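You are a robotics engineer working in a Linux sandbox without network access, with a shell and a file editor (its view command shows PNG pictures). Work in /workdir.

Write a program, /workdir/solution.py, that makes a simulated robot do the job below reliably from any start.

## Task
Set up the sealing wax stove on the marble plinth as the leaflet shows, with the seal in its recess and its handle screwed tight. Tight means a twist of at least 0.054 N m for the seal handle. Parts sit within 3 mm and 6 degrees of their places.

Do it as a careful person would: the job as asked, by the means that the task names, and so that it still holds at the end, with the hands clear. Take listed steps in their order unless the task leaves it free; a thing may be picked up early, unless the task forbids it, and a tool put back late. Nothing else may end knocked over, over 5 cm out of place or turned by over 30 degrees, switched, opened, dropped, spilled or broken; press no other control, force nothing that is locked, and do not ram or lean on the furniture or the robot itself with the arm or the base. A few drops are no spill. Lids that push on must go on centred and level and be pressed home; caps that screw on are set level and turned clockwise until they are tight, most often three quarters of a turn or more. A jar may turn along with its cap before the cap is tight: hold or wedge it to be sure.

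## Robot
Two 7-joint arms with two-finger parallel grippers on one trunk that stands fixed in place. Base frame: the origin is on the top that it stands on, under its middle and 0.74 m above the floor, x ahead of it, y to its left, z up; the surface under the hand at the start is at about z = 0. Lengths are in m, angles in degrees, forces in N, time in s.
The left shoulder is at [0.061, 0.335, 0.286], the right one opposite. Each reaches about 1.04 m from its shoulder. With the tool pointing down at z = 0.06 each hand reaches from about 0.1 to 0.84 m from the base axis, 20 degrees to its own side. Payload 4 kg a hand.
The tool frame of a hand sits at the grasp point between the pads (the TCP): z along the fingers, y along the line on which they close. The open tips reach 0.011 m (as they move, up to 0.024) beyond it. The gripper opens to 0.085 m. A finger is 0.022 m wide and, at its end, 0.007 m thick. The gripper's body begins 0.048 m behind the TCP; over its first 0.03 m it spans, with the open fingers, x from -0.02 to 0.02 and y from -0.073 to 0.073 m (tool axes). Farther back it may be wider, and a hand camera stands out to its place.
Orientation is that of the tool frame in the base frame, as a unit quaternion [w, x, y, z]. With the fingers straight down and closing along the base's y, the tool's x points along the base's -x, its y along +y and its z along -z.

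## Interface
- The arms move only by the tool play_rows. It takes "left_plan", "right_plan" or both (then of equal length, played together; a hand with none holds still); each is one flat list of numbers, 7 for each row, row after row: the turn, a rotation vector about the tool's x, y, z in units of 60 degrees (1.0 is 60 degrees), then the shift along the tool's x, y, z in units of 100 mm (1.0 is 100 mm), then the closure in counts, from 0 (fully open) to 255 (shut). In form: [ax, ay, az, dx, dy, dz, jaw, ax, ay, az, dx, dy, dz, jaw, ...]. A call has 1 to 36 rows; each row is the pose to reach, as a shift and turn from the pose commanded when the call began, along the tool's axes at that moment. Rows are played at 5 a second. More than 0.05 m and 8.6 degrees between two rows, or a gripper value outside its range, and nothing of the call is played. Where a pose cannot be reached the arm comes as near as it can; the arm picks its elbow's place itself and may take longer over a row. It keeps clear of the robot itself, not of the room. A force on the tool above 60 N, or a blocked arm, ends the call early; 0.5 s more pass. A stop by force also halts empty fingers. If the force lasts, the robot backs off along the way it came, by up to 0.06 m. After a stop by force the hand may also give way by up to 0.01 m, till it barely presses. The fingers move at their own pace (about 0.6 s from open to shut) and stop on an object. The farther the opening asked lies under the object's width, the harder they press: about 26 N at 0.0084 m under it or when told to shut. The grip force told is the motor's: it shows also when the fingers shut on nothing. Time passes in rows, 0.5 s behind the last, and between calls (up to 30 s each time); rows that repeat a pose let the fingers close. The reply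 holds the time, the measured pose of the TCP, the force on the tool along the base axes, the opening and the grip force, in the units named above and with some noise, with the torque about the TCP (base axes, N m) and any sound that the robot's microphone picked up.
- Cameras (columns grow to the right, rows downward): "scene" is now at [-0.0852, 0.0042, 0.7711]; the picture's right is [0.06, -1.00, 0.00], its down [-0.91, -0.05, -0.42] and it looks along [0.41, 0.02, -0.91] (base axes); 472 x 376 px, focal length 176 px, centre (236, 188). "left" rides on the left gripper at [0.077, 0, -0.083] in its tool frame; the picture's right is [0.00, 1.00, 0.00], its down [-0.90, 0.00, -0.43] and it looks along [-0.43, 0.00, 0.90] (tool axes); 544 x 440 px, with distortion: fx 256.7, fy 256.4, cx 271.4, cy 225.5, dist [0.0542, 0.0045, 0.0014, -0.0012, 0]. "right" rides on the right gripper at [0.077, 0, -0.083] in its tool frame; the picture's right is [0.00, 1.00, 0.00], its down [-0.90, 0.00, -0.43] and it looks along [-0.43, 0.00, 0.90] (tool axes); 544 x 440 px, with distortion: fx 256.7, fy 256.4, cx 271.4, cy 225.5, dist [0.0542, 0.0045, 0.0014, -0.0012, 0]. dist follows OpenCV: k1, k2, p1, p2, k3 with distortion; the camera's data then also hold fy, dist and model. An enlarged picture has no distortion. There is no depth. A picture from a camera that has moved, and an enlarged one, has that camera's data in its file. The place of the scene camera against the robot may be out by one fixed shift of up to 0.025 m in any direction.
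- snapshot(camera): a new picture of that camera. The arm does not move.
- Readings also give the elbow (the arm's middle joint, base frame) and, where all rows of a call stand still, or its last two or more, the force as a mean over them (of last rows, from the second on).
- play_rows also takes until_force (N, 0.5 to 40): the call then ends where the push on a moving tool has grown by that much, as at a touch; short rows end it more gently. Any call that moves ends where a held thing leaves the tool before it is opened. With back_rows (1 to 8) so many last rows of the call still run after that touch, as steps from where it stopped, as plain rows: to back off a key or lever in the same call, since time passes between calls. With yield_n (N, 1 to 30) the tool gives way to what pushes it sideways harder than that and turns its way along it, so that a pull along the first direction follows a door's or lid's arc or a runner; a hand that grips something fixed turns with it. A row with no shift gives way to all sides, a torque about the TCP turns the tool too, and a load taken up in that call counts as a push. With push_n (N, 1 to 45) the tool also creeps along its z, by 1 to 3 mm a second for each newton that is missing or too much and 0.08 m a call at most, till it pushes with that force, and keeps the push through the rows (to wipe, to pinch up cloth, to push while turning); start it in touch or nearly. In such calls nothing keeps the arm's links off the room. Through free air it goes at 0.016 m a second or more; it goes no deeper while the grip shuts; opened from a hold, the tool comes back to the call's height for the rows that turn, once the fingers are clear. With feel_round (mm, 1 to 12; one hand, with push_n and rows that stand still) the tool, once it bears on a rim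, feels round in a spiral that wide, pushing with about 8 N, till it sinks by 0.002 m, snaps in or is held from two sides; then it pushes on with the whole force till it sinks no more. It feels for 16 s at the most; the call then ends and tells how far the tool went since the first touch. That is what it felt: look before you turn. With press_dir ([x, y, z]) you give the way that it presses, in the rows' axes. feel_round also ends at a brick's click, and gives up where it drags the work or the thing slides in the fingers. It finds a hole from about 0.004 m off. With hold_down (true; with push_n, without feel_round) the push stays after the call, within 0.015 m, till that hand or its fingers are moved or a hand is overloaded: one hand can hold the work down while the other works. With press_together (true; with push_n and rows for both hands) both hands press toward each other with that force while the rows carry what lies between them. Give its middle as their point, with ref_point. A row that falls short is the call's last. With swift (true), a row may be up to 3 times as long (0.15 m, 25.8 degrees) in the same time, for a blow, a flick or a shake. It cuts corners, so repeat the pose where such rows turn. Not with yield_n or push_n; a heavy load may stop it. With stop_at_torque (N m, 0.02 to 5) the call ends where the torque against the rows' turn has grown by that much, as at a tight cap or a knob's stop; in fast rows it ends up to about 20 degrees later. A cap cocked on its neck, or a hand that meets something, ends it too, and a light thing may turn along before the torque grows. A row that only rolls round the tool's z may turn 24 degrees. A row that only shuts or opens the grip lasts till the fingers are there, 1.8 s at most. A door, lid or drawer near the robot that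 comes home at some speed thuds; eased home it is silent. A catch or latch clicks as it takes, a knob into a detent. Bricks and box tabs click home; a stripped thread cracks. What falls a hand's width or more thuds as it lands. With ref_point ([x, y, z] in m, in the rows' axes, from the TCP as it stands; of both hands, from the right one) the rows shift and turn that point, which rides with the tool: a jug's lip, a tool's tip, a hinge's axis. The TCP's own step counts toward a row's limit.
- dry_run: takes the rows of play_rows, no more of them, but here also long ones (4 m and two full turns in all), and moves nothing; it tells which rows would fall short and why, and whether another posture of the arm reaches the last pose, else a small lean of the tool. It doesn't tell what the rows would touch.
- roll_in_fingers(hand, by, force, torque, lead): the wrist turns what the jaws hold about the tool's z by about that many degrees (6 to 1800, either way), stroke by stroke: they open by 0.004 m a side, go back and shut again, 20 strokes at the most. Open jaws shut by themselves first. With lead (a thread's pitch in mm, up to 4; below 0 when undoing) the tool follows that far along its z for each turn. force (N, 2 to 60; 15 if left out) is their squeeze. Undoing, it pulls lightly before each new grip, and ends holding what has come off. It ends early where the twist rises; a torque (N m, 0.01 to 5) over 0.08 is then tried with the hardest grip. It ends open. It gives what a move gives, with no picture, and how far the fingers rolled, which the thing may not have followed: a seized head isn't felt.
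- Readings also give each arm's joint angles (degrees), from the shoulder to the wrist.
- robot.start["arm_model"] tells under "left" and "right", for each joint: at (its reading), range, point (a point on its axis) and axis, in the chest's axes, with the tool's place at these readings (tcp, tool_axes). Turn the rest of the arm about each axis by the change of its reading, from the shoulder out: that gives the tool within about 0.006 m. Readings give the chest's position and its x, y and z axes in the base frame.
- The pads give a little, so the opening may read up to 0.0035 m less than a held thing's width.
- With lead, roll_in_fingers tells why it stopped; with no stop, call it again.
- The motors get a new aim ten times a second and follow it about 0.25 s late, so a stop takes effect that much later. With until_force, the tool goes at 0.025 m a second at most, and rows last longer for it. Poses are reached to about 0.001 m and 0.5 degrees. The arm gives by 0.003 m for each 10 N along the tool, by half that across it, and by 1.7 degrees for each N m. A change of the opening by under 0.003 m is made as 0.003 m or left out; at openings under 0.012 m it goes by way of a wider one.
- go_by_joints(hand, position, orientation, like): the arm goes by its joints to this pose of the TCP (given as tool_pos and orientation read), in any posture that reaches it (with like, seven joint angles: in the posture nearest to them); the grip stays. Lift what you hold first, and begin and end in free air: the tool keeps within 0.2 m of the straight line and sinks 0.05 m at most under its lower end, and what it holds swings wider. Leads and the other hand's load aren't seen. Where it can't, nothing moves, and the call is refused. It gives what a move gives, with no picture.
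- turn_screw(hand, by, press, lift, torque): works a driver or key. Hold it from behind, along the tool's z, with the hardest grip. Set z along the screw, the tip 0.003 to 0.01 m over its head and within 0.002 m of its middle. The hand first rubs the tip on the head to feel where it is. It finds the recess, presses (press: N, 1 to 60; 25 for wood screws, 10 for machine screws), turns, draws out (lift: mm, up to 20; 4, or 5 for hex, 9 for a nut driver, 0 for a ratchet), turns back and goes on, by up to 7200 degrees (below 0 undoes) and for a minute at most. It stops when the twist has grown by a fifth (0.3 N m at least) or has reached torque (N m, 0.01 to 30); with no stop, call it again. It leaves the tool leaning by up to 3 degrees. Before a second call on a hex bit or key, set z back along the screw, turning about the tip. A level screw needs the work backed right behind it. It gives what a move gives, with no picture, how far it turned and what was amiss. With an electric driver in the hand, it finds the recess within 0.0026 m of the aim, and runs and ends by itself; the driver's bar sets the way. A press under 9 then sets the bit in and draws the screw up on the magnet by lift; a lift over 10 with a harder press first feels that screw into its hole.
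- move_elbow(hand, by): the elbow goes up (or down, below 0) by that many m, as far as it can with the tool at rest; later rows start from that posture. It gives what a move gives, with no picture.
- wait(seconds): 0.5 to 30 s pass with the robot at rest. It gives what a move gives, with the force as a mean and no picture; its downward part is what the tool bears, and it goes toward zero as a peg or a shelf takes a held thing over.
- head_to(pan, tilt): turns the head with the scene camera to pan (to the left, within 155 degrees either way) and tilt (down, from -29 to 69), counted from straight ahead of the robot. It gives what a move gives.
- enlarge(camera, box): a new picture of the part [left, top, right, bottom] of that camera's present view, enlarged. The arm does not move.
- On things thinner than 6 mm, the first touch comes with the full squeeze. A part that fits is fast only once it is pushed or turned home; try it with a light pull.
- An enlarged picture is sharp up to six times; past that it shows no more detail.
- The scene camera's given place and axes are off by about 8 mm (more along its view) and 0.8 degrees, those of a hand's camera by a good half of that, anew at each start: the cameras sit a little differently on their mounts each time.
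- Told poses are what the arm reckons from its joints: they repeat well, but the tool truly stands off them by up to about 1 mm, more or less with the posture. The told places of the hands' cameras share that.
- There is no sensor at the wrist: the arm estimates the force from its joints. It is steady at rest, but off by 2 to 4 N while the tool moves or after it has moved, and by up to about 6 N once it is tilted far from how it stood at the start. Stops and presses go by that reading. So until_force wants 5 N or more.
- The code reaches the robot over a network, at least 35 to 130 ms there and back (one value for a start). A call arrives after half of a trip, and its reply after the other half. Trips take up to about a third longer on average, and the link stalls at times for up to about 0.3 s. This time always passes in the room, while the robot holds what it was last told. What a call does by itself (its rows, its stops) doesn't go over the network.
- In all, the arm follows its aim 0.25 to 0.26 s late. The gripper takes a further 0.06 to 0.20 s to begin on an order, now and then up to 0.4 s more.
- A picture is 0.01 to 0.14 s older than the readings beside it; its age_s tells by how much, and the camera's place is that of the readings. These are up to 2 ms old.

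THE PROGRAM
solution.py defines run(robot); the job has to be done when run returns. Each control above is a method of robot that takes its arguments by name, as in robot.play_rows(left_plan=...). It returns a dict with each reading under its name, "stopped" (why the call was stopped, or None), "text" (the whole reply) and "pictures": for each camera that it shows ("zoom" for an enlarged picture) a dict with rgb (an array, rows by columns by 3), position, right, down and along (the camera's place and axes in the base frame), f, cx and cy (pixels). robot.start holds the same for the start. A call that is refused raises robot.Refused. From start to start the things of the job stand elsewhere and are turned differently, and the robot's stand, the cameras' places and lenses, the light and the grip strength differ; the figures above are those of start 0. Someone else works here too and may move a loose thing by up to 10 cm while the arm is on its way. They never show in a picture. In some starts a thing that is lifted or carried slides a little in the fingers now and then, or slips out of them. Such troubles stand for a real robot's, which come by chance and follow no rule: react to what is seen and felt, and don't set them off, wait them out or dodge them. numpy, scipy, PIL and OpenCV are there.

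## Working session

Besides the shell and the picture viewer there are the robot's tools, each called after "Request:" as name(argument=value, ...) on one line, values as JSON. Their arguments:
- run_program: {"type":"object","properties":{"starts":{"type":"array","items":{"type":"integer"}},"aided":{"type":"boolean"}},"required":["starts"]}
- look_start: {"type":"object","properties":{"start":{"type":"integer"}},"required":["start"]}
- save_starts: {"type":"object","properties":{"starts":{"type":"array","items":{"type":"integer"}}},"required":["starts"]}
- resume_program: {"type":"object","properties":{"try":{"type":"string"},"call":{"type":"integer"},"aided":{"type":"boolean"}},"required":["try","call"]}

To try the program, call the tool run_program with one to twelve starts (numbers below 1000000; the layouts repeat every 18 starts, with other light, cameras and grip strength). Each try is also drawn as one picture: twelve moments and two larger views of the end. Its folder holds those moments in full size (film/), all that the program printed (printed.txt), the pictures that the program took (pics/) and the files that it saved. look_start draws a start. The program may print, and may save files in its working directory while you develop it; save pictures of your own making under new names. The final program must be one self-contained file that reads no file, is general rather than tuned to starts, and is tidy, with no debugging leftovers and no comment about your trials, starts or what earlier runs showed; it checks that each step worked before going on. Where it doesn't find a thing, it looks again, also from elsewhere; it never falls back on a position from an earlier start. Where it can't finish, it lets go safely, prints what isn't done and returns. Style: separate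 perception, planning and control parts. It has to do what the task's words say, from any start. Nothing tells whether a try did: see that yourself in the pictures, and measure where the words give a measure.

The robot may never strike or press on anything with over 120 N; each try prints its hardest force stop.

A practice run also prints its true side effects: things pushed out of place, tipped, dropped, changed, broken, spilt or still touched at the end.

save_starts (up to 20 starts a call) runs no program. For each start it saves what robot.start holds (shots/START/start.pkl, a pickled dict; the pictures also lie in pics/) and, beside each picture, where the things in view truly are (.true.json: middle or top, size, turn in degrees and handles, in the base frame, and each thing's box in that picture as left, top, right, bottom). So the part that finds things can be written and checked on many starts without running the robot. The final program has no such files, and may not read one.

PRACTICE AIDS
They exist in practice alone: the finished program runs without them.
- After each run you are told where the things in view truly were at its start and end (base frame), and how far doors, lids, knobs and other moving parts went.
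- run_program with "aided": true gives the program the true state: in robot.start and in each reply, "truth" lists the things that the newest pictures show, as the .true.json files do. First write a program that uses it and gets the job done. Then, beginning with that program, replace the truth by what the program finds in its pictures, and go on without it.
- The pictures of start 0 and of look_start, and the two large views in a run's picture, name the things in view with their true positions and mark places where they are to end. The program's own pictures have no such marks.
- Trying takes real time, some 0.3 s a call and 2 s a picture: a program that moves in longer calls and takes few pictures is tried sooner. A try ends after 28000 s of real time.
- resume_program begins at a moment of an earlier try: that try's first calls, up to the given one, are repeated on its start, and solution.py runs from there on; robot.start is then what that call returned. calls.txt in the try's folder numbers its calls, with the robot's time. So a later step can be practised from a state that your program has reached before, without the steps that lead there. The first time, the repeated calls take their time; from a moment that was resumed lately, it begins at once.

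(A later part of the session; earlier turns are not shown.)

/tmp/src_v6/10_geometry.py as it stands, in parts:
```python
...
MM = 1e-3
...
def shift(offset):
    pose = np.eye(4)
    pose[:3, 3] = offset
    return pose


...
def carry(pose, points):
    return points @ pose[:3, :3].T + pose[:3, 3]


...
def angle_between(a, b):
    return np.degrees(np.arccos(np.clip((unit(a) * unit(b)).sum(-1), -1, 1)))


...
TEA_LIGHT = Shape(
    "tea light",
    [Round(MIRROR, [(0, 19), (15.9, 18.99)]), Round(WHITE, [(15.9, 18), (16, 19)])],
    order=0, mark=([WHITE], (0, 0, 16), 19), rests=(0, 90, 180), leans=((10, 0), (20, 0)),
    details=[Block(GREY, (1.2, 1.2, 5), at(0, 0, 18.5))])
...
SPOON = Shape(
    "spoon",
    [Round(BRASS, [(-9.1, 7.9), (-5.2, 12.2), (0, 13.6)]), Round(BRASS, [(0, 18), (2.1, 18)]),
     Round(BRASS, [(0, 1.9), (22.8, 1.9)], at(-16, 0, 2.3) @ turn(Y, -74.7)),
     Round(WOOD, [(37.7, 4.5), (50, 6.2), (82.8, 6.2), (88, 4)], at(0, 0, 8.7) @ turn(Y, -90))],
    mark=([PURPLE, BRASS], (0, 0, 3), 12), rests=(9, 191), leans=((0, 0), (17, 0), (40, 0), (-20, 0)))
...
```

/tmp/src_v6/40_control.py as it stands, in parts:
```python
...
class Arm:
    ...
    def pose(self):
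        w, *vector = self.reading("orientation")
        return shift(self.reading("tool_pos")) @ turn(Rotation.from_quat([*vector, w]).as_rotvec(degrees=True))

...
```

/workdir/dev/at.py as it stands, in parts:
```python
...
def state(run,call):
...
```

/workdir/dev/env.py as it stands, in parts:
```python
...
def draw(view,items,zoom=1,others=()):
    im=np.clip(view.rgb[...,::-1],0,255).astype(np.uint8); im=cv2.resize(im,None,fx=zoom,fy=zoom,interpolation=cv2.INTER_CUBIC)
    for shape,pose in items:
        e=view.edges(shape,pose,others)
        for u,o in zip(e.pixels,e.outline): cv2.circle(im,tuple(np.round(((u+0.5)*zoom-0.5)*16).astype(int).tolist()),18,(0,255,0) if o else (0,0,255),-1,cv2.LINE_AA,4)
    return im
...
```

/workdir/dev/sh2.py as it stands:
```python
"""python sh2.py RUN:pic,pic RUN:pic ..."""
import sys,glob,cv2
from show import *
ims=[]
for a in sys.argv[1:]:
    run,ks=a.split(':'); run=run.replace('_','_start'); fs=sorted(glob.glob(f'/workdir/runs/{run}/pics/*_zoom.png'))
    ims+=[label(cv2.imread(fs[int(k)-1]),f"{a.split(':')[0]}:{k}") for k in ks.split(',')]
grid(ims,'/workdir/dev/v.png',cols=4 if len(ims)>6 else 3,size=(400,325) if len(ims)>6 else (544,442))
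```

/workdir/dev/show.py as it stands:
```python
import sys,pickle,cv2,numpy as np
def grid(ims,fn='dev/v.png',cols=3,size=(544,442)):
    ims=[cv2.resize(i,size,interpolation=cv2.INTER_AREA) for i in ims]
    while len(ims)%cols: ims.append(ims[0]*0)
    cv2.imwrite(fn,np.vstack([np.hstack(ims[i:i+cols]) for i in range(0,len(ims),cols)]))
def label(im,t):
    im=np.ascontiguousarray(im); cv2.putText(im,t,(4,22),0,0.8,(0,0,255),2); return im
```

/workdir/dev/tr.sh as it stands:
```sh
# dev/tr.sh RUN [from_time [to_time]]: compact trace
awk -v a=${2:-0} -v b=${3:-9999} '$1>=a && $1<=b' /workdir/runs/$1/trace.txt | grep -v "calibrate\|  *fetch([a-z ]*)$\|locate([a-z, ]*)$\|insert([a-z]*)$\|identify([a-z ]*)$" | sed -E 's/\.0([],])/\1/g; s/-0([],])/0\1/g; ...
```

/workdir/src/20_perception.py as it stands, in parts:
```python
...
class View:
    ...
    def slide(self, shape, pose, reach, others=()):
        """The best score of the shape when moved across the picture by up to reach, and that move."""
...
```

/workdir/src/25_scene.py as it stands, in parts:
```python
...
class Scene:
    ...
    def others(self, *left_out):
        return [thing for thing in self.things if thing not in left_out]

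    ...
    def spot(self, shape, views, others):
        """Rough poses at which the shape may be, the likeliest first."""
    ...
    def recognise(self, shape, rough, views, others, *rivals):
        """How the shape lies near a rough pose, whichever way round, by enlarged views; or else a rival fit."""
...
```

Request:
run_program(starts=[138,139,140,141,142,143])

```text
start 138: the program ran to its end; ended at 1262 s after 626 calls; force stops 0; side effects: none; picture: runs/025_start138/film.png
truly, at the start (base frame, m): marble plinth middle [0.327, -0.201, 0.026], turned -19.0 degrees; tea light middle [0.403, 0.172, 0.019], turned -167.0 degrees; brass pillar middle [0.26, 0.235, 0.046], turned -90.0 degrees; brass pillar middle [0.26, 0.175, 0.046], turned -90.0 degrees; brass pillar middle [0.33, 0.235, 0.046], turned -90.0 degrees; brass pillar middle [0.33, 0.175, 0.046], turned -90.0 degrees; stove plate middle [0.36, 0.095, 0.027], turned -90.0 degrees; melting spoon middle [0.283, -0.397, 0.019], turned 41.0 degrees; square seal head middle [0.162, -0.113, 0.014], turned 75.0 degrees; seal handle middle [0.129, -0.331, 0.013], turned -20.0 degrees; wax stove leaflet middle [0.595, -0.065, 0.133], turned -90.0 degrees; blue project board middle [0.34, -0.065, 0.012], turned -90.0 degrees
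truly, at the end (base frame, m): marble plinth middle [0.327, -0.201, 0.026], turned -19.0 degrees; tea light middle [0.295, -0.19, 0.043], turned 145.0 degrees; brass pillar middle [0.28, -0.163, 0.059], turned -93.0 degrees; brass pillar middle [0.268, -0.203, 0.059], turned 116.0 degrees; brass pillar middle [0.307, -0.216, 0.059], turned 161.0 degrees; brass pillar middle [0.32, -0.177, 0.059], turned 81.0 degrees; stove plate middle [0.294, -0.189, 0.087], turned -19.0 degrees; melting spoon middle [0.26, -0.177, 0.094], turned -19.0 degrees; square seal head middle [0.376, -0.218, 0.043], turned 71.0 degrees; seal handle middle [0.376, -0.218, 0.088], turned 149.0 degrees; towel middle [0.315, 0.558, 0.008], its own corners [[0.434, 0.708, 0.003], [0.252, 0.722, 0.001], [0.238, 0.407, 0.001], [0.367, 0.402, 0.001]], 44% lying open
tea light: it has slipped out of the fingers
tea light: it has slipped out of the fingers
pillar: it has slipped out of the fingers
pillar: it has slipped out of the fingers
pillar: it has slipped out of the fingers
pillar: it has slipped out of the fingers
plate: it has slipped out of the fingers
plate: no hand can get at the plate
plate: it has slipped out of the fingers
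plate: it has slipped out of the fingers
spoon: it has slipped out of the fingers
spoon: it has slipped out of the fingers
seal head: it has slipped out of the fingers
seal head: it has slipped out of the fingers
seal handle: it has slipped out of the fingers
seal handle: it has slipped out of the fingers
Not done: tightening the seal handle.

start 139: the program ran to its end; ended at 449 s after 184 calls; force stops 0; side effects: tea light is still touched; picture: runs/025_start139/film.png
truly, at the start (base frame, m): marble plinth middle [0.383, -0.13, 0.026], turned -170.0 degrees; tea light middle [0.424, 0.012, 0.019], turned 34.0 degrees; stove plate middle [0.36, 0.145, 0.027], turned -90.0 degrees; melting spoon middle [0.398, -0.325, 0.024], turned -76.0 degrees; square seal head middle [0.174, -0.054, 0.012], turned 26.0 degrees; seal handle middle [0.163, -0.145, 0.013], turned -161.0 degrees; wax stove leaflet middle [0.609, 0.049, 0.133], turned -92.0 degrees; blue project board middle [0.34, -0.015, 0.012], turned -90.0 degrees; towel middle [0.315, 0.608, 0.008], its own corners [[0.434, 0.758, 0.003], [0.252, 0.772, 0.001], [0.238, 0.457, 0.001], [0.367, 0.452, 0.001]], 44% lying open
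truly, at the end (base frame, m): marble plinth middle [0.383, -0.13, 0.026], turned -170.0 degrees; tea light middle [0.301, -0.579, 0.195], turned -75.0 degrees; stove plate middle [0.36, 0.145, 0.027], turned -90.0 degrees; melting spoon middle [0.398, -0.325, 0.024], turned -76.0 degrees; square seal head middle [0.174, -0.054, 0.012], turned 26.0 degrees; seal handle middle [0.163, -0.145, 0.013], turned -161.0 degrees; towel middle [0.315, 0.608, 0.008], its own corners [[0.434, 0.758, 0.003], [0.252, 0.772, 0.001], [0.238, 0.457, 0.001], [0.367, 0.452, 0.001]], 44% lying open
tea light: it has slipped out of the fingers
tea light: the fingers didn't get hold of it
tea light: no hand can get at the tea light
tea light: no hand can get at the tea light
tea light: it has slipped out of the fingers
tea light: there is no room to set it down
tea light: there is no room to set it down
tea light: there is no room to set it down
tea light: there is no room to set it down
tea light: there is no room to set it down
tea light: there is no room to set it down
tea light: there is no room to set it down
tea light: there is no room to set it down
tea light: there is no room to set it down
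tea light: there is no room to set it down
tea light: there is no room to set it down
Stopped: the tea light won't go into its seat
Not done: seating the tea light; seating the pillar; seating the pillar; seating the pillar; seating the pillar; seating the plate; seating the spoon; seating the seal head; seating the seal handle; tightening the seal handle.

start 140: the program ran to its end; ended at 475 s after 187 calls; force stops 0; side effects: none; picture: runs/025_start140/film.png
truly, at the start (base frame, m): marble plinth middle [0.298, 0.004, 0.026], turned 91.0 degrees; tea light middle [0.213, 0.257, 0.019], turned -114.0 degrees; brass pillar middle [0.26, 0.335, 0.046], turned -90.0 degrees; brass pillar middle [0.26, 0.275, 0.046], turned -90.0 degrees; brass pillar middle [0.33, 0.335, 0.046], turned -90.0 degrees; brass pillar middle [0.33, 0.275, 0.046], turned -90.0 degrees; stove plate middle [0.36, 0.195, 0.027], turned -90.0 degrees; melting spoon middle [0.483, -0.219, 0.015], turned 167.0 degrees; square seal head middle [0.214, -0.275, 0.025], turned 131.0 degrees; seal handle middle [0.173, -0.23, 0.018], turned -121.0 degrees; blue project board middle [0.34, 0.035, 0.012], turned -90.0 degrees; wax stove leaflet middle [0.595, 0.046, 0.133], turned -91.0 degrees; towel middle [0.315, 0.658, 0.008], its own corners [[0.434, 0.808, 0.003], [0.252, 0.822, 0.001], [0.238, 0.507, 0.001], [0.368, 0.501, 0.001]], 44% lying open
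truly, at the end (base frame, m): marble plinth middle [0.298, 0.004, 0.026], turned 91.0 degrees; tea light middle [0.292, 0.047, 0.043], turned -109.0 degrees; brass pillar middle [0.33, 0.335, 0.046], turned -90.0 degrees; brass pillar middle [0.33, 0.275, 0.046], turned -90.0 degrees; stove plate middle [0.36, 0.195, 0.027], turned -90.0 degrees; melting spoon middle [0.483, -0.219, 0.015], turned 167.0 degrees; square seal head middle [0.214, -0.275, 0.025], turned 131.0 degrees; seal handle middle [0.173, -0.23, 0.018], turned -121.0 degrees; towel middle [0.315, 0.658, 0.008], its own corners [[0.434, 0.808, 0.003], [0.252, 0.822, 0.001], [0.238, 0.507, 0.001], [0.368, 0.501, 0.001]], 44% lying open
tea light: it has slipped out of the fingers
tea light: it has slipped out of the fingers
tea light: it is no longer where it was
Stopped: the tea light isn't to be seen anywhere
Not done: seating the tea light; seating the pillar; seating the pillar; seating the pillar; seating the pillar; seating the plate; seating the spoon; seating the seal head; seating the seal handle; tightening the seal handle.

start 141: the program ran to its end; ended at 994 s after 485 calls; force stops 0; side effects: none; picture: runs/025_start141/film.png
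truly, at the start (base frame, m): marble plinth middle [0.275, -0.066, 0.026], turned 162.0 degrees; tea light middle [0.429, -0.022, 0.019], turned -85.0 degrees; brass pillar middle [0.26, 0.235, 0.046], turned -90.0 degrees; brass pillar middle [0.26, 0.175, 0.046], turned -90.0 degrees; brass pillar middle [0.33, 0.235, 0.046], turned -90.0 degrees; brass pillar middle [0.33, 0.175, 0.046], turned -90.0 degrees; stove plate middle [0.36, 0.095, 0.027], turned -90.0 degrees; melting spoon middle [0.47, -0.371, 0.015], turned 149.0 degrees; square seal head middle [0.162, -0.298, 0.011], turned -176.0 degrees; seal handle middle [0.155, -0.349, 0.013], turned 131.0 degrees; wax stove leaflet middle [0.605, -0.06, 0.133], turned -92.0 degrees; blue project board middle [0.34, -0.065, 0.012], turned -90.0 degrees; towel middle [0.315, 0.558, 0.008], its own corners [[0.434, 0.708, 0.003], [0.252, 0.722, 0.001], [0.238, 0.407, 0.001], [0.367, 0.402, 0.001]], 44% lying open
truly, at the end (base frame, m): marble plinth middle [0.275, -0.066, 0.026], turned 162.0 degrees; tea light middle [0.309, -0.077, 0.043], turned -42.0 degrees; brass pillar middle [0.321, -0.103, 0.059], turned -153.0 degrees; brass pillar middle [0.295, -0.051, 0.059], turned 56.0 degrees; brass pillar middle [0.282, -0.09, 0.059], turned 91.0 degrees; stove plate middle [0.308, -0.077, 0.087], turned 72.0 degrees; melting spoon middle [0.352, -0.092, 0.063], turned 165.0 degrees; square seal head middle [0.162, -0.298, 0.011], turned -176.0 degrees; seal handle middle [0.155, -0.349, 0.013], turned 131.0 degrees; towel middle [0.315, 0.558, 0.008], its own corners [[0.434, 0.708, 0.003], [0.252, 0.722, 0.001], [0.238, 0.407, 0.001], [0.367, 0.402, 0.001]], 44% lying open
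tea light: the fingers didn't get hold of it
tea light: it has slipped out of the fingers
tea light: it has slipped out of the fingers
pillar: it has slipped out of the fingers
pillar: it has slipped out of the fingers
pillar: it has slipped out of the fingers
pillar: it has slipped out of the fingers
pillar: it or the plinth has shifted
plate: it has slipped out of the fingers
plate: it has slipped out of the fingers
spoon: it has slipped out of the fingers
spoon: it has slipped out of the fingers
Stopped: the spoon isn't to be seen anywhere
Not done: seating the spoon; seating the seal head; seating the seal handle; tightening the seal handle.

start 142: the program ran to its end; ended at 1306 s after 646 calls; force stops 0; side effects: none; picture: runs/025_start142/film.png
truly, at the start (base frame, m): marble plinth middle [0.38, -0.207, 0.026], turned 149.0 degrees; tea light middle [0.211, 0.044, 0.019], turned -34.0 degrees; brass pillar middle [0.33, 0.117, 0.046], turned -90.0 degrees; brass pillar middle [0.33, 0.057, 0.046], turned -90.0 degrees; stove plate middle [0.36, -0.023, 0.027], turned -90.0 degrees; melting spoon middle [0.298, -0.474, 0.019], turned -42.0 degrees; square seal head middle [0.173, -0.111, 0.012], turned 159.0 degrees; seal handle middle [0.189, -0.342, 0.017], turned -168.0 degrees; wax stove leaflet middle [0.604, -0.176, 0.133], turned -89.0 degrees; blue project board middle [0.341, -0.183, 0.012], turned -90.0 degrees
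truly, at the end (base frame, m): marble plinth middle [0.38, -0.207, 0.026], turned 149.0 degrees; tea light middle [0.41, -0.224, 0.043], turned -25.0 degrees; brass pillar middle [0.417, -0.253, 0.059], turned 111.0 degrees; brass pillar middle [0.439, -0.218, 0.059], turned -161.0 degrees; brass pillar middle [0.402, -0.196, 0.059], turned -91.0 degrees; brass pillar middle [0.381, -0.232, 0.059], turned -138.0 degrees; stove plate middle [0.41, -0.224, 0.087], turned -121.0 degrees; melting spoon middle [0.439, -0.242, 0.094], turned 149.0 degrees; square seal head middle [0.335, -0.18, 0.043], turned -122.0 degrees; seal handle middle [0.335, -0.18, 0.089], turned -143.0 degrees; towel middle [0.315, 0.458, 0.008], its own corners [[0.434, 0.608, 0.003], [0.252, 0.622, 0.001], [0.238, 0.307, 0.001], [0.367, 0.302, 0.001]], 44% lying open
tea light: it has slipped out of the fingers
tea light: it has slipped out of the fingers
pillar: it has slipped out of the fingers
pillar: it has slipped out of the fingers
pillar: it has slipped out of the fingers
pillar: it has slipped out of the fingers
pillar: it has slipped out of the fingers
plate: it has slipped out of the fingers
plate: it has slipped out of the fingers
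spoon: it has slipped out of the fingers
spoon: it has slipped out of the fingers
seal head: it has slipped out of the fingers
seal head: it has slipped out of the fingers
seal handle: it has slipped out of the fingers
seal handle: it has slipped out of the fingers
seal handle: it has slipped out of the fingers
Not done: tightening the seal handle.

start 143: the program ran to its end; ended at 1339 s after 647 calls; force stops 0; side effects: none; picture: runs/025_start143/film.png
truly, at the start (base frame, m): marble plinth middle [0.303, -0.198, 0.026], turned -59.0 degrees; tea light middle [0.341, -0.052, 0.019], turned -3.0 degrees; brass pillar middle [0.21, 0.185, 0.046], turned -90.0 degrees; brass pillar middle [0.21, 0.125, 0.046], turned -90.0 degrees; brass pillar middle [0.28, 0.185, 0.046], turned -90.0 degrees; brass pillar middle [0.28, 0.125, 0.046], turned -90.0 degrees; stove plate middle [0.31, 0.045, 0.027], turned -90.0 degrees; melting spoon middle [0.35, -0.473, 0.019], turned 119.0 degrees; square seal head middle [0.138, -0.138, 0.02], turned 121.0 degrees; seal handle middle [0.112, -0.201, 0.013], turned -102.0 degrees; wax stove leaflet middle [0.556, -0.21, 0.133], turned -88.0 degrees; blue project board middle [0.29, -0.115, 0.012], turned -90.0 degrees
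truly, at the end (base frame, m): marble plinth middle [0.303, -0.198, 0.026], turned -59.0 degrees; tea light middle [0.286, -0.167, 0.043], turned -34.0 degrees; brass pillar middle [0.293, -0.139, 0.059], turned -85.0 degrees; brass pillar middle [0.256, -0.161, 0.059], turned -71.0 degrees; brass pillar middle [0.278, -0.197, 0.059], turned -74.0 degrees; brass pillar middle [0.314, -0.175, 0.059], turned -134.0 degrees; stove plate middle [0.285, -0.168, 0.087], turned -149.0 degrees; melting spoon middle [0.268, -0.139, 0.094], turned -59.0 degrees; square seal head middle [0.33, -0.243, 0.043], turned 29.0 degrees; seal handle middle [0.33, -0.243, 0.089], turned 10.0 degrees; towel middle [0.265, 0.508, 0.008], its own corners [[0.384, 0.658, 0.003], [0.202, 0.672, 0.001], [0.188, 0.357, 0.001], [0.317, 0.352, 0.001]], 44% lying open
tea light: it has slipped out of the fingers
pillar: it has slipped out of the fingers
pillar: it has slipped out of the fingers
pillar: it has slipped out of the fingers
pillar: it has slipped out of the fingers
plate: it has slipped out of the fingers
plate: it has slipped out of the fingers
spoon: it has slipped out of the fingers
spoon: it has slipped out of the fingers
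seal head: it has slipped out of the fingers
seal head: it has slipped out of the fingers
seal head: it has slipped out of the fingers
seal head: it has slipped out of the fingers
seal handle: it has slipped out of the fingers
seal handle: it has slipped out of the fingers
seal handle: it has slipped out of the fingers
Not done: tightening the seal handle.
```

```bash
cd /workdir; W=150 bash dev/tr.sh 025_start139 30 330 | grep -v "travel(.*) ok" | head -70
```

```text
 65.6 c21 p13 accept(tea light) ok s[0.79] d[1.9,-1.7,-0.2] r[0,-0.1,-2.2]
 70.3 c22 p13 creep() ok left[0.1,0.2,0.7]
 71.5 c24 p14 sight_load(right) s[0.74,0.75] d[-0.1,-0.4,0] r[-0.2,0,0] gap37.8
 75.6 c27 p14 DROP tea light at [427,-61,60] bottom 52
 81.5 c31 p14 search(tea light)
 87.9 c37 p18 accept(tea light) ok s[0.5] [420.7,-19.8,18.9]
 105.0 c41 p19 accept(tea light) ok s[0.6] d[-1.1,0.5,-0.6] r[178.9,18.9,0.4]
 113.7 c42 p19 creep() ok left[0,-0.5,-0.3]
 117.9 c45 p19 fetch(tea light) TROUBLE the fingers didn't get hold of it
 125.3 c50 p22 accept(tea light) ok s[0.6] d[21.8,70,-0.1] r[177.7,28,0.7]
 151.4 c62 p23 accept(tea light) ok s[0.68,0.64] d[-0.3,0.9,0.4] r[-179.4,-8.8,-0.4]
 165.9 c68 p24 accept(tea light) ok s[0.69,0.62,0.61] d[-0.7,1.4,0.2] r[179.7,-2.9,-0.1]
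 180.7 c73 p25 accept(tea light) ok s[0.58] d[-0.2,-2.1,0.1] r[-178.9,-16.1,-0.2]
 195.4 c80 p26 accept(tea light) ok s[0.55,0.61] d[0.4,1.7,-0.2] r[178.7,18.6,0.3]
 195.4 c80 p26 fetch(tea light) TROUBLE no hand can get at the tea light
 195.4 c80 p26 search(tea light)
 204.6 c88 p30 accept(tea light) ok s[0.54] [441.3,53.1,18.9]
 223.2 c94 p31 accept(tea light) ok s[0.56,0.59] d[-0.2,0.1,0.2] r[178.8,19.2,-0.2]
 237.8 c99 p32 accept(tea light) ok s[0.6] d[-0.9,-2.4,-0.2] r[-178.6,-19.4,-0.1]
 250.5 c104 p33 accept(tea light) ok s[0.58,0.6] d[0.6,1.6,0] r[178.7,19.2,0.3]
 266.0 c111 p34 accept(tea light) ok s[0.59,0.59,0.65] d[0.1,-1.3,-0.2] r[-178.9,-19.1,0]
 276.8 c114 p35 accept(tea light) ok s[0.61,0.64,0.63] d[-0.4,1.1,0.1] r[178.7,18.6,-0.4]
 276.8 c114 p35 fetch(tea light) TROUBLE no hand can get at the tea light
 276.8 c114 p35 search(tea light)
 284.0 c120 p39 accept(tea light) ok s[0.53] [441.1,53,18.9]
 306.3 c126 p40 accept(tea light) ok s[0.56] d[0.1,-0.8,-0.1] r[177.7,28,0.2]
 317.9 c130 p41 accept(tea light) ok s[0.57,0.48] d[0.6,-1.1,-0.1] r[179,18.7,0.4]
 326.6 c131 p41 creep() ok left[-0.7,0,0]
 328.0 c133 p42 sight_load(right) s[0.48,0.69] d[0.3,-0.5,-3.8] r[-7.3,-4.7,0] gap37.1
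 329.4 c134 p42 set_down(right)
```

```bash
cd /workdir; W=150 bash dev/tr.sh 025_start139 328 500 | head -30; cd dev; python sh2.py 025_139:18,19,22,23,24,25,26,41,42,46,47,48
```

```text
 328.0 c133 p42 sight_load(right) s[0.48,0.69] d[0.3,-0.5,-3.8] r[-7.3,-4.7,0] gap37.1
 329.4 c134 p42 set_down(right)
 335.4 c137 p42 DROP tea light at [356,-4,46] bottom 28
 341.2 c141 p42 set_down(right) TROUBLE it has slipped out of the fingers
 341.2 c141 p42 search(tea light)
 349.2 c142 p42 travel(right) ok [394,-5,303] lean12 j[52,17,2,89,9,67,-53]
 350.8 c148 p47 accept(tea light) ok s[0.53] [358.2,-13.9,18.9]
 371.9 c150 p47 travel(right) ok [300,-580,220] lean0 j[-48,11,-1,111,0,57,-104]
 382.4 c156 p47 travel(left) ok [405,-9,101] lean30 j[32,52,0,72,-18,81,-32]
 384.2 c158 p48 accept(tea light) ok s[0.64] d[-1.1,1.5,-0.2] r[-179,-18.8,0.1]
 397.2 c163 p48 travel(left) ok [300,580,220] lean0 j[-44,11,3,111,-1,58,47]
 406.6 c166 p48 travel(right) ok [302,12,91] lean40 j[59,48,-35,109,66,74,21]
 407.6 c168 p49 accept(tea light) ok s[0.63] d[-1,0.5,0.3] r[178.7,18.8,0.5]
 420.4 c171 p49 travel(right) ok [412,-37,91] lean40 j[6,58,-30,77,-6,75,130]
 421.4 c173 p50 accept(tea light) ok s[0.63,0.5] d[1.9,-0.9,-0.3] r[179,18.7,1.5]
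 429.9 c174 p50 creep() ok left[0.3,-0.1,-0.2]
 431.3 c176 p51 sight_load(right) s[0.49,0.68] d[-1.4,1.3,-6] r[5.2,14.2,0.2] gap37.8
 432.6 c177 p51 set_down(right)
 432.6 c177 p51 set_down(right) TROUBLE there is no room to set it down
 432.6 c177 p51 set_down(right)
 432.6 c177 p51 set_down(right) TROUBLE there is no room to set it down
 432.6 c177 p51 set_down(right)
 432.6 c177 p51 set_down(right) TROUBLE there is no room to set it down
 432.6 c177 p51 set_down(right)
 432.6 c177 p51 set_down(right) TROUBLE there is no room to set it down
 432.6 c177 p51 set_down(right)
 432.6 c177 p51 set_down(right) TROUBLE there is no room to set it down
 432.6 c177 p51 set_down(right)
 432.6 c177 p51 set_down(right) TROUBLE there is no room to set it down
 432.6 c177 p51 set_down(right)
```

View /workdir/dev/v.png

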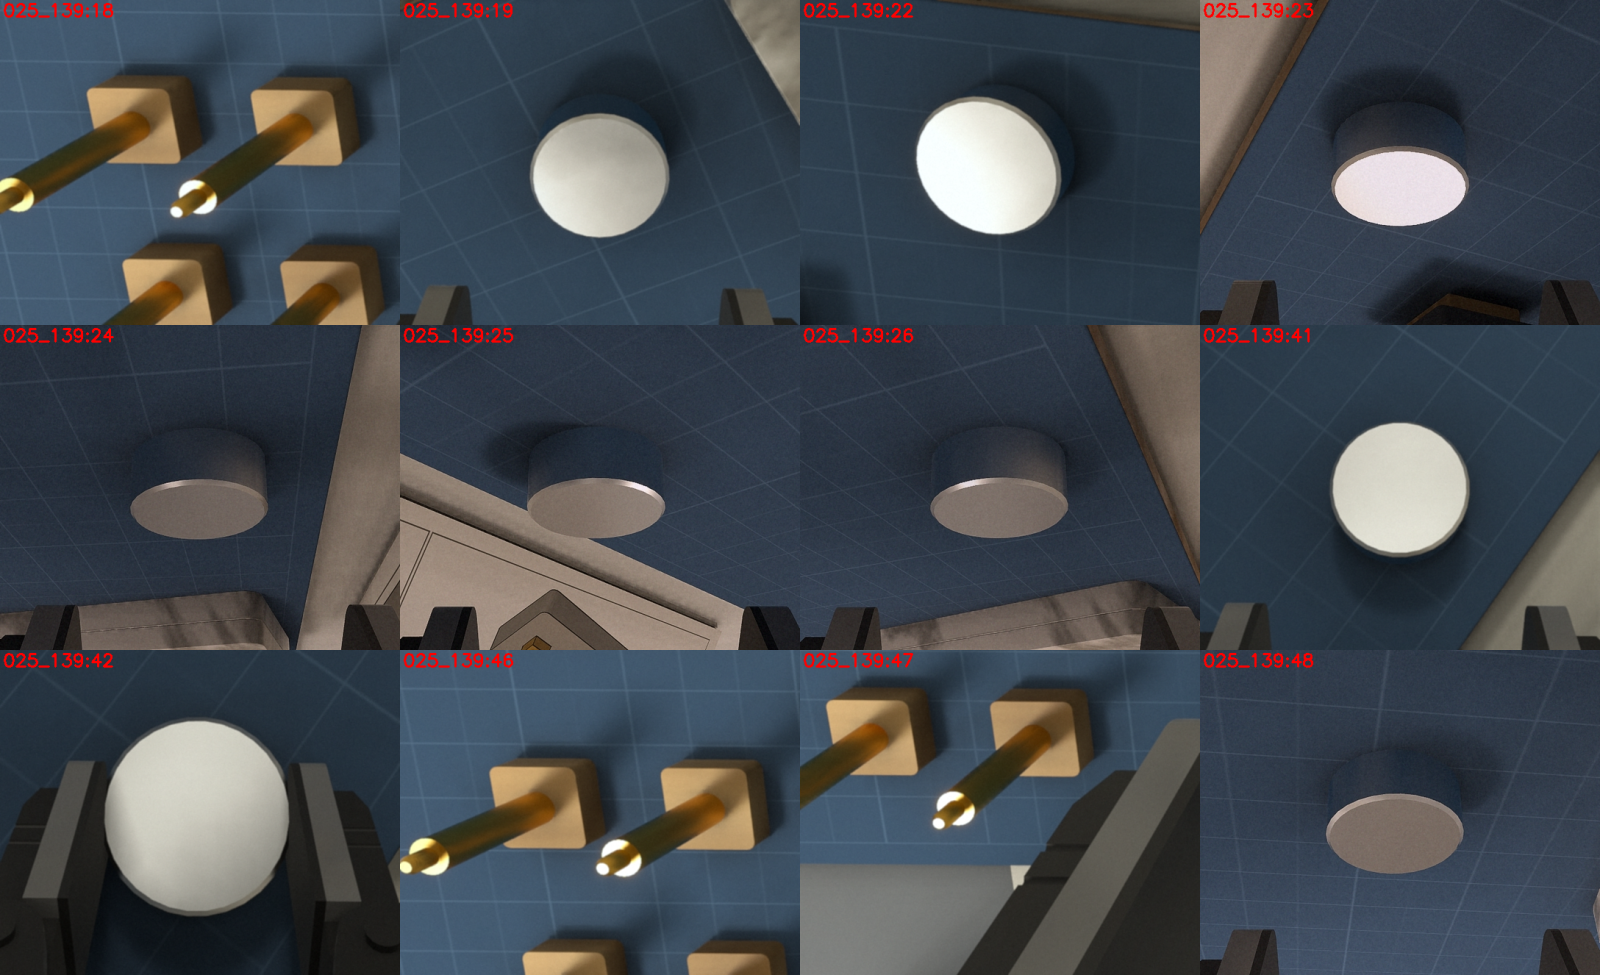

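```bash
cd /workdir; W=150 bash dev/tr.sh 025_start140 60 330 | grep -v "travel(.*) ok" | head -40;  W=150 bash dev/tr.sh 025_start141 640 830 | grep -v "travel(.*) ok" | head -30
```

```text
 75.7 c25 p17 accept(tea light) ok s[0.67] d[0.9,1.8,-0.5] r[0,-0.3,-1.2]
 80.8 c26 p17 creep() ok left[0.5,-0.1,0.1]
 82.1 c28 p18 sight_load(right) s[0.52,0.53] d[-0.8,-1,-0.1] r[0.5,-0.6,0] gap38.0
 87.9 c31 p18 DROP tea light at [266,124,51] bottom 43
 93.3 c35 p18 search(tea light)
 97.3 c39 p20 accept(tea light) ok s[0.81] [268.5,125.9,19]
 106.3 c43 p21 accept(tea light) ok s[0.83] d[-1.7,-0.5,0.1] r[0.1,0,2.3]
 110.7 c44 p21 creep() ok left[0.5,-0.7,0.2]
 112.0 c46 p22 sight_load(right) s[0.79,0.8] d[-0.1,0.1,0] r[0.1,-0.1,0] gap38.0
 116.9 c50 p22 DROP tea light at [292,48,60] bottom 52
 122.3 c54 p22 search(tea light)
 126.8 c61 p27 accept(tea light) ok s[0.54] [195.9,271.7,18.6]
 146.4 c65 p28 accept(tea light) ok s[0.54] d[41.2,-12.4,23.2] r[98.2,2.1,150.6]
 156.6 c71 p32 accept(tea light) NO s[0.25] d[16.8,79.2,-10.8] r[2.6,-30.2,-0.6]
 156.6 c71 p32 accept(tea light) NO s[0.1] d[-9.6,205.3,-33.9] r[9.3,-130.5,4.5]
 156.6 c71 p32 accept(tea light) NO s[0.11] d[-12.4,5.6,-21.5] r[8.3,-126.6,6.5]
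 156.6 c71 p32 locate(right,tea light) TROUBLE it is no longer where it was
 156.6 c71 p32 search(tea light)
 180.3 c80 p34 accept(tea light) NO s[0.59] [301.7,-26.3,36.2]
 180.3 c83 p37 accept(tea light) NO s[0.59] [301.7,-26.3,36.2]
 180.3 c83 p37 accept(tea light) NO s[0.24] [331.8,277.4,32.4]
 180.3 c83 p37 accept(tea light) NO s[0.21] [335.5,333.9,30.2]
 180.3 c83 p37 accept(tea light) NO s[0.21] [247.2,338.6,31.3]
 197.2 c87 p39 accept(tea light) NO s[0.61] [300.8,-27.6,36.2]
 197.2 c90 p42 accept(tea light) NO s[0.61] [300.8,-27.6,36.2]
 197.2 c90 p42 accept(tea light) NO s[0.31] [325.4,341.5,29.9]
 197.2 c90 p42 accept(tea light) NO s[0.18] [336.7,266.3,30.4]
 197.2 c90 p42 accept(tea light) NO s[0.17] [230.8,338.9,30.7]
 215.7 c94 p44 accept(tea light) NO s[0.25] [379.1,661.4,18.9]
 226.6 c99 p46 accept(tea light) NO s[0.26] [324.4,-75.1,54.2]
 246.8 c105 p48 accept(tea light) NO s[0.16] [178.4,-173.8,8]
 257.5 c110 p50 accept(tea light) NO s[0.23] [265.9,96.3,49.7]
 263.7 c115 p53 accept(tea light) NO s[0.43] [293.4,-14.4,45.8]
 263.7 c115 p53 accept(tea light) NO s[0.22] [327.2,329.8,32.1]
 280.4 c121 p55 accept(tea light) NO s[0.37] [-23.4,332.3,18.9]
 290.6 c123 p55 POSTURE off [-4,0,-5,0,1,0,-1]
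 291.6 c126 p57 accept(tea light) NO s[0.37] [319.7,-59.3,54.6]
 309.0 c132 p59 accept(tea light) NO s[0.11] [505.6,-345.9,8.2]
 646.5 c336 p85 sight_load(right) s[0.78,0.78] d[0,0,-0.1] r[0,0,0] gap58.1
 646.5 c336 p85 accept(plinth) ok s[0.79] d[0.3,-0.2,0.3] r[0,0.1,0.2]
 649.9 c337 p85 creep() ok left[0.1,-0.3,-0.4]
 650.9 c339 p86 sight_load(right) s[0.79,0.79] d[0,0,0] r[0,0,0] gap58.1
 650.9 c339 p86 accept(plinth) ok s[0.8] d[0.2,0,0] r[0,0,0]
 656.1 c340 p86 creep() ok left[-0.1,0.6,3.1]
 659.3 c344 p87 accept(plinth) ok s[0.77] d[0.1,-0.4,-0.2] r[0,0,0]
 659.3 c344 p87 is_seated(plate) ok s[0.82] d[-0.1,0.3,-0.3] r[-0.5,-0.1,-0.1]
 659.3 c344 p87 install(spoon)
 670.2 c349 p88 accept(spoon) ok s[0.72] d[0.1,0.4,0.4] r[0.9,-1.1,0]
 674.2 c350 p88 creep() ok left[0.5,0,-0.7]
 675.6 c352 p89 sight_load(right) s[0.73,0.74] d[-0.1,-0.1,-0.2] r[-0.1,-0.3,0.1] gap12.2
 682.5 c355 p89 DROP spoon at [441,-250,30] bottom 21
 688.4 c359 p89 search(spoon)
 697.3 c363 p91 accept(spoon) ok s[0.78] [442.5,-252.2,19.7]
 711.4 c367 p92 accept(spoon) ok s[0.74] d[0.8,1.5,-0.9] r[1.5,-0.5,-0.1]
 715.2 c368 p92 creep() ok left[0,0.2,-0.4]
 716.6 c370 p93 sight_load(right) s[0.69,0.75] d[-0.4,-0.2,-0.3] r[0,-0.2,0.4] gap12.2
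 725.1 c374 p93 DROP spoon at [349,-91,114] bottom 102
 731.0 c378 p93 search(spoon)
 741.1 c382 p95 accept(spoon) NO s[0.27] [355.9,-94.7,55.6]
 752.1 c386 p97 accept(spoon) NO s[0.23] [357.2,-97.3,67.1]
 766.3 c390 p99 accept(spoon) NO s[0.07] [266.4,452.7,7.7]
 784.4 c402 p105 accept(spoon) NO s[0.17] [352.1,509.8,9.5]
 784.4 c402 p105 accept(spoon) NO s[0.13] [269,608.9,9.5]
 784.4 c402 p105 accept(spoon) NO s[0.12] [268,597.6,9.5]
 784.4 c402 p105 accept(spoon) NO s[0.06] [296.1,417.6,9.5]
 800.0 c406 p107 accept(spoon) NO s[0.19] [356.1,-129.1,20.5]
 811.5 c410 p109 accept(spoon) NO s[0.35] [357.7,-96.9,28.2]
```

```bash
cd /workdir/dev; python sh2.py 025_140:23,24,25,27,28,33,34,38 025_141:94,95,97,109
```

```text
(no output)
```

View /workdir/dev/v.png

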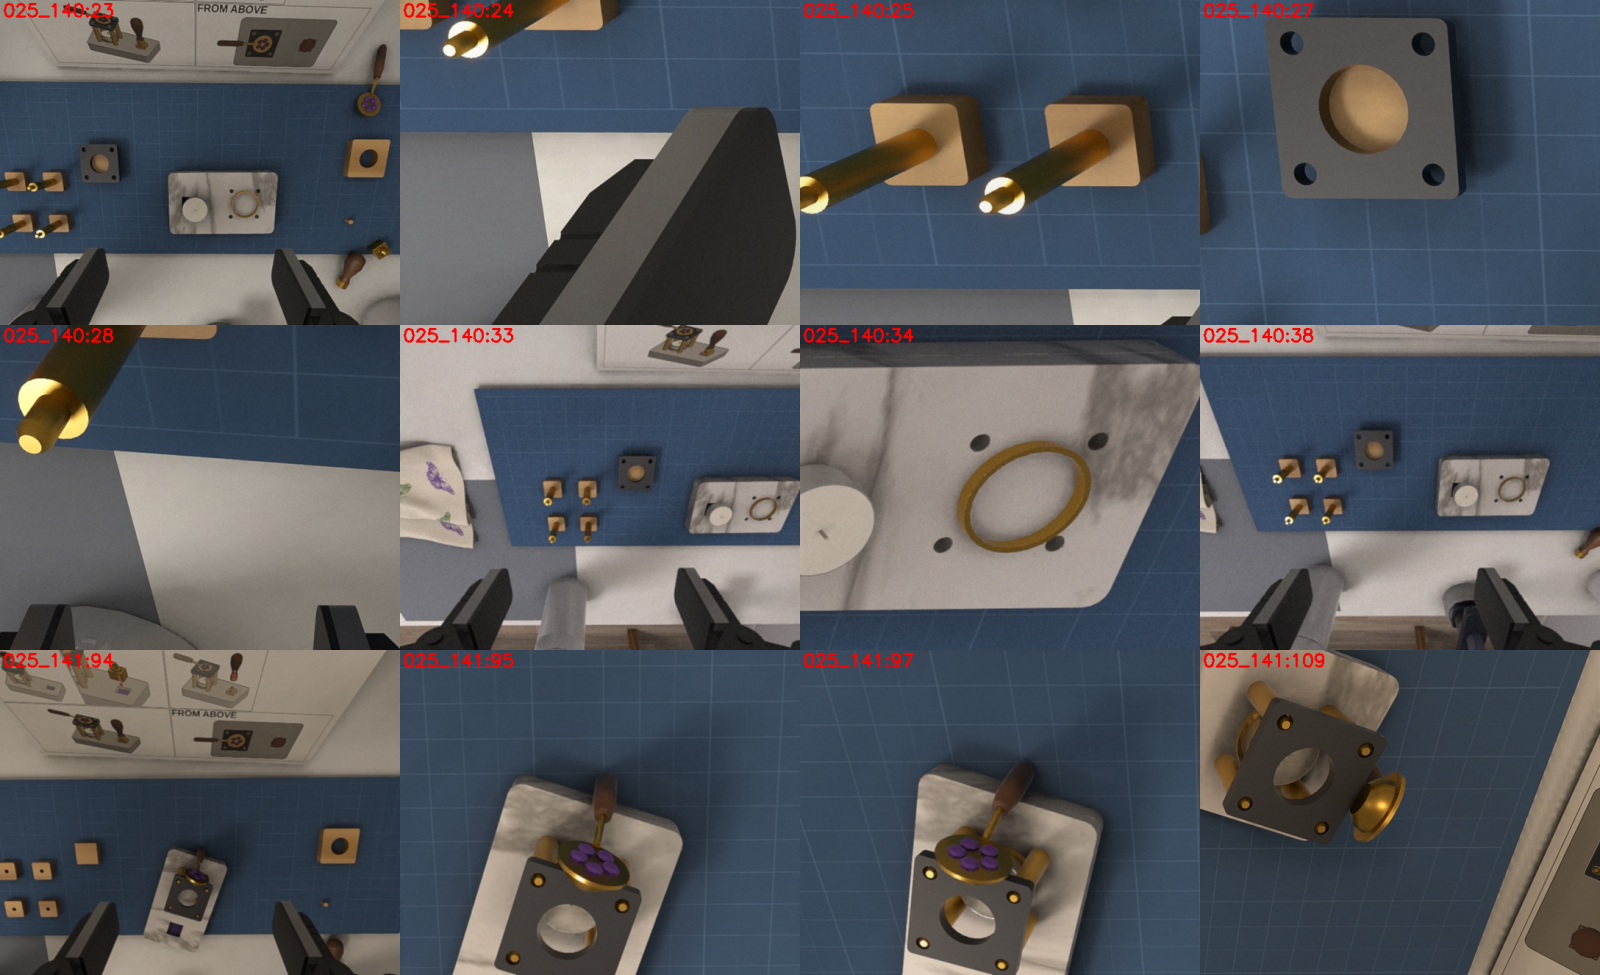

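```bash
cd /workdir/dev; cat > a5.py <<'E'
from at import *
sc,T,arms,V,P=state('025_start140',54)
th=[t for t in T if t.shape is TEA_LIGHT][0]; O=sc.others(th); ims=[]
R=sc.spot(TEA_LIGHT,[V[23]],O)
for r in R[:8]: print(carry(r,TEA_LIGHT.middle)/MM,round(angle_between(r[:3,2],Z)),V[23].slide(TEA_LIGHT,r,1*MM)[0])
true=shift([.292,.047,.035]); print('true',V[23].slide(TEA_LIGHT,true,10*MM))
ims.append(draw(V[23],[(TEA_LIGHT,r) for r in R[:4]],1,O))
f=sc.recognise(TEA_LIGHT,R[0],[V[24]],O); print(f.support,carry(f.pose,TEA_LIGHT.middle)/MM,angle_between(f.pose[:3,2],Z)); ims.append(draw(V[24],[(TEA_LIGHT,f.pose)],1,O))
f=sc.recognise(TEA_LIGHT,f.pose,[V[28]],O); print(f.support,carry(f.pose,TEA_LIGHT.middle)/MM,angle_between(f.pose[:3,2],Z)); ims.append(draw(V[28],[(TEA_LIGHT,f.pose)],1,O))
sc,T,arms,V,P=state('025_start141',378)
th=[t for t in T if t.shape is SPOON][0]; O=sc.others(th)
for w,k in ((94,95),(96,97),(108,109)):
    R=sc.spot(SPOON,[V[w]],O); print(len(R),carry(R[0],SPOON.middle)/MM,angle_between(R[0][:3,2],Z))
    f=sc.recognise(SPOON,R[0],[V[k]],O); print(f.support,carry(f.pose,SPOON.middle)/MM,angle_between(f.pose[:3,2],Z)); ims.append(draw(V[k],[(SPOON,f.pose)],1,O))
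grid(ims,'v.png',cols=3,size=(600,488))
E
python a5.py | grep -v slipped
```

```text
replay ended: end
[188.43 276.89  10.73] 0 0.5257827416516109
[256.34 306.83  28.67] 90 0.35413983242991065
[335.76 333.92  31.59] 90 0.2629147780928735
[343.39 186.46  31.92] 90 0.23412814952581829
true (np.float64(0.5579615455236467), array([ 0.,  0., -0.]))
[np.float64(0.5399367266967909)] [195.9  271.74  18.64] 115.48230231801978
[np.float64(0.5368194455091778)] [237.13 259.33  41.88] 49.25529192117485
tea light: the fingers didn't get hold of it
pillar: it or the plinth has shifted
replay ended: end
1 [359.93 -94.15  61.44] 20.000000000314866
[np.float64(0.2715230163430642)] [355.93 -94.71  55.65] 11.668554549922135
1 [350.24 -87.9   44.5 ] 168.99999999941048
[np.float64(0.23226002504843266)] [357.24 -97.32  67.08] 39.62480094711459
1 [ 385.26 -114.97   45.01] 40.00000000013657
[np.float64(0.3492253448253979)] [357.69 -96.9   28.21] 157.99966820686697
```

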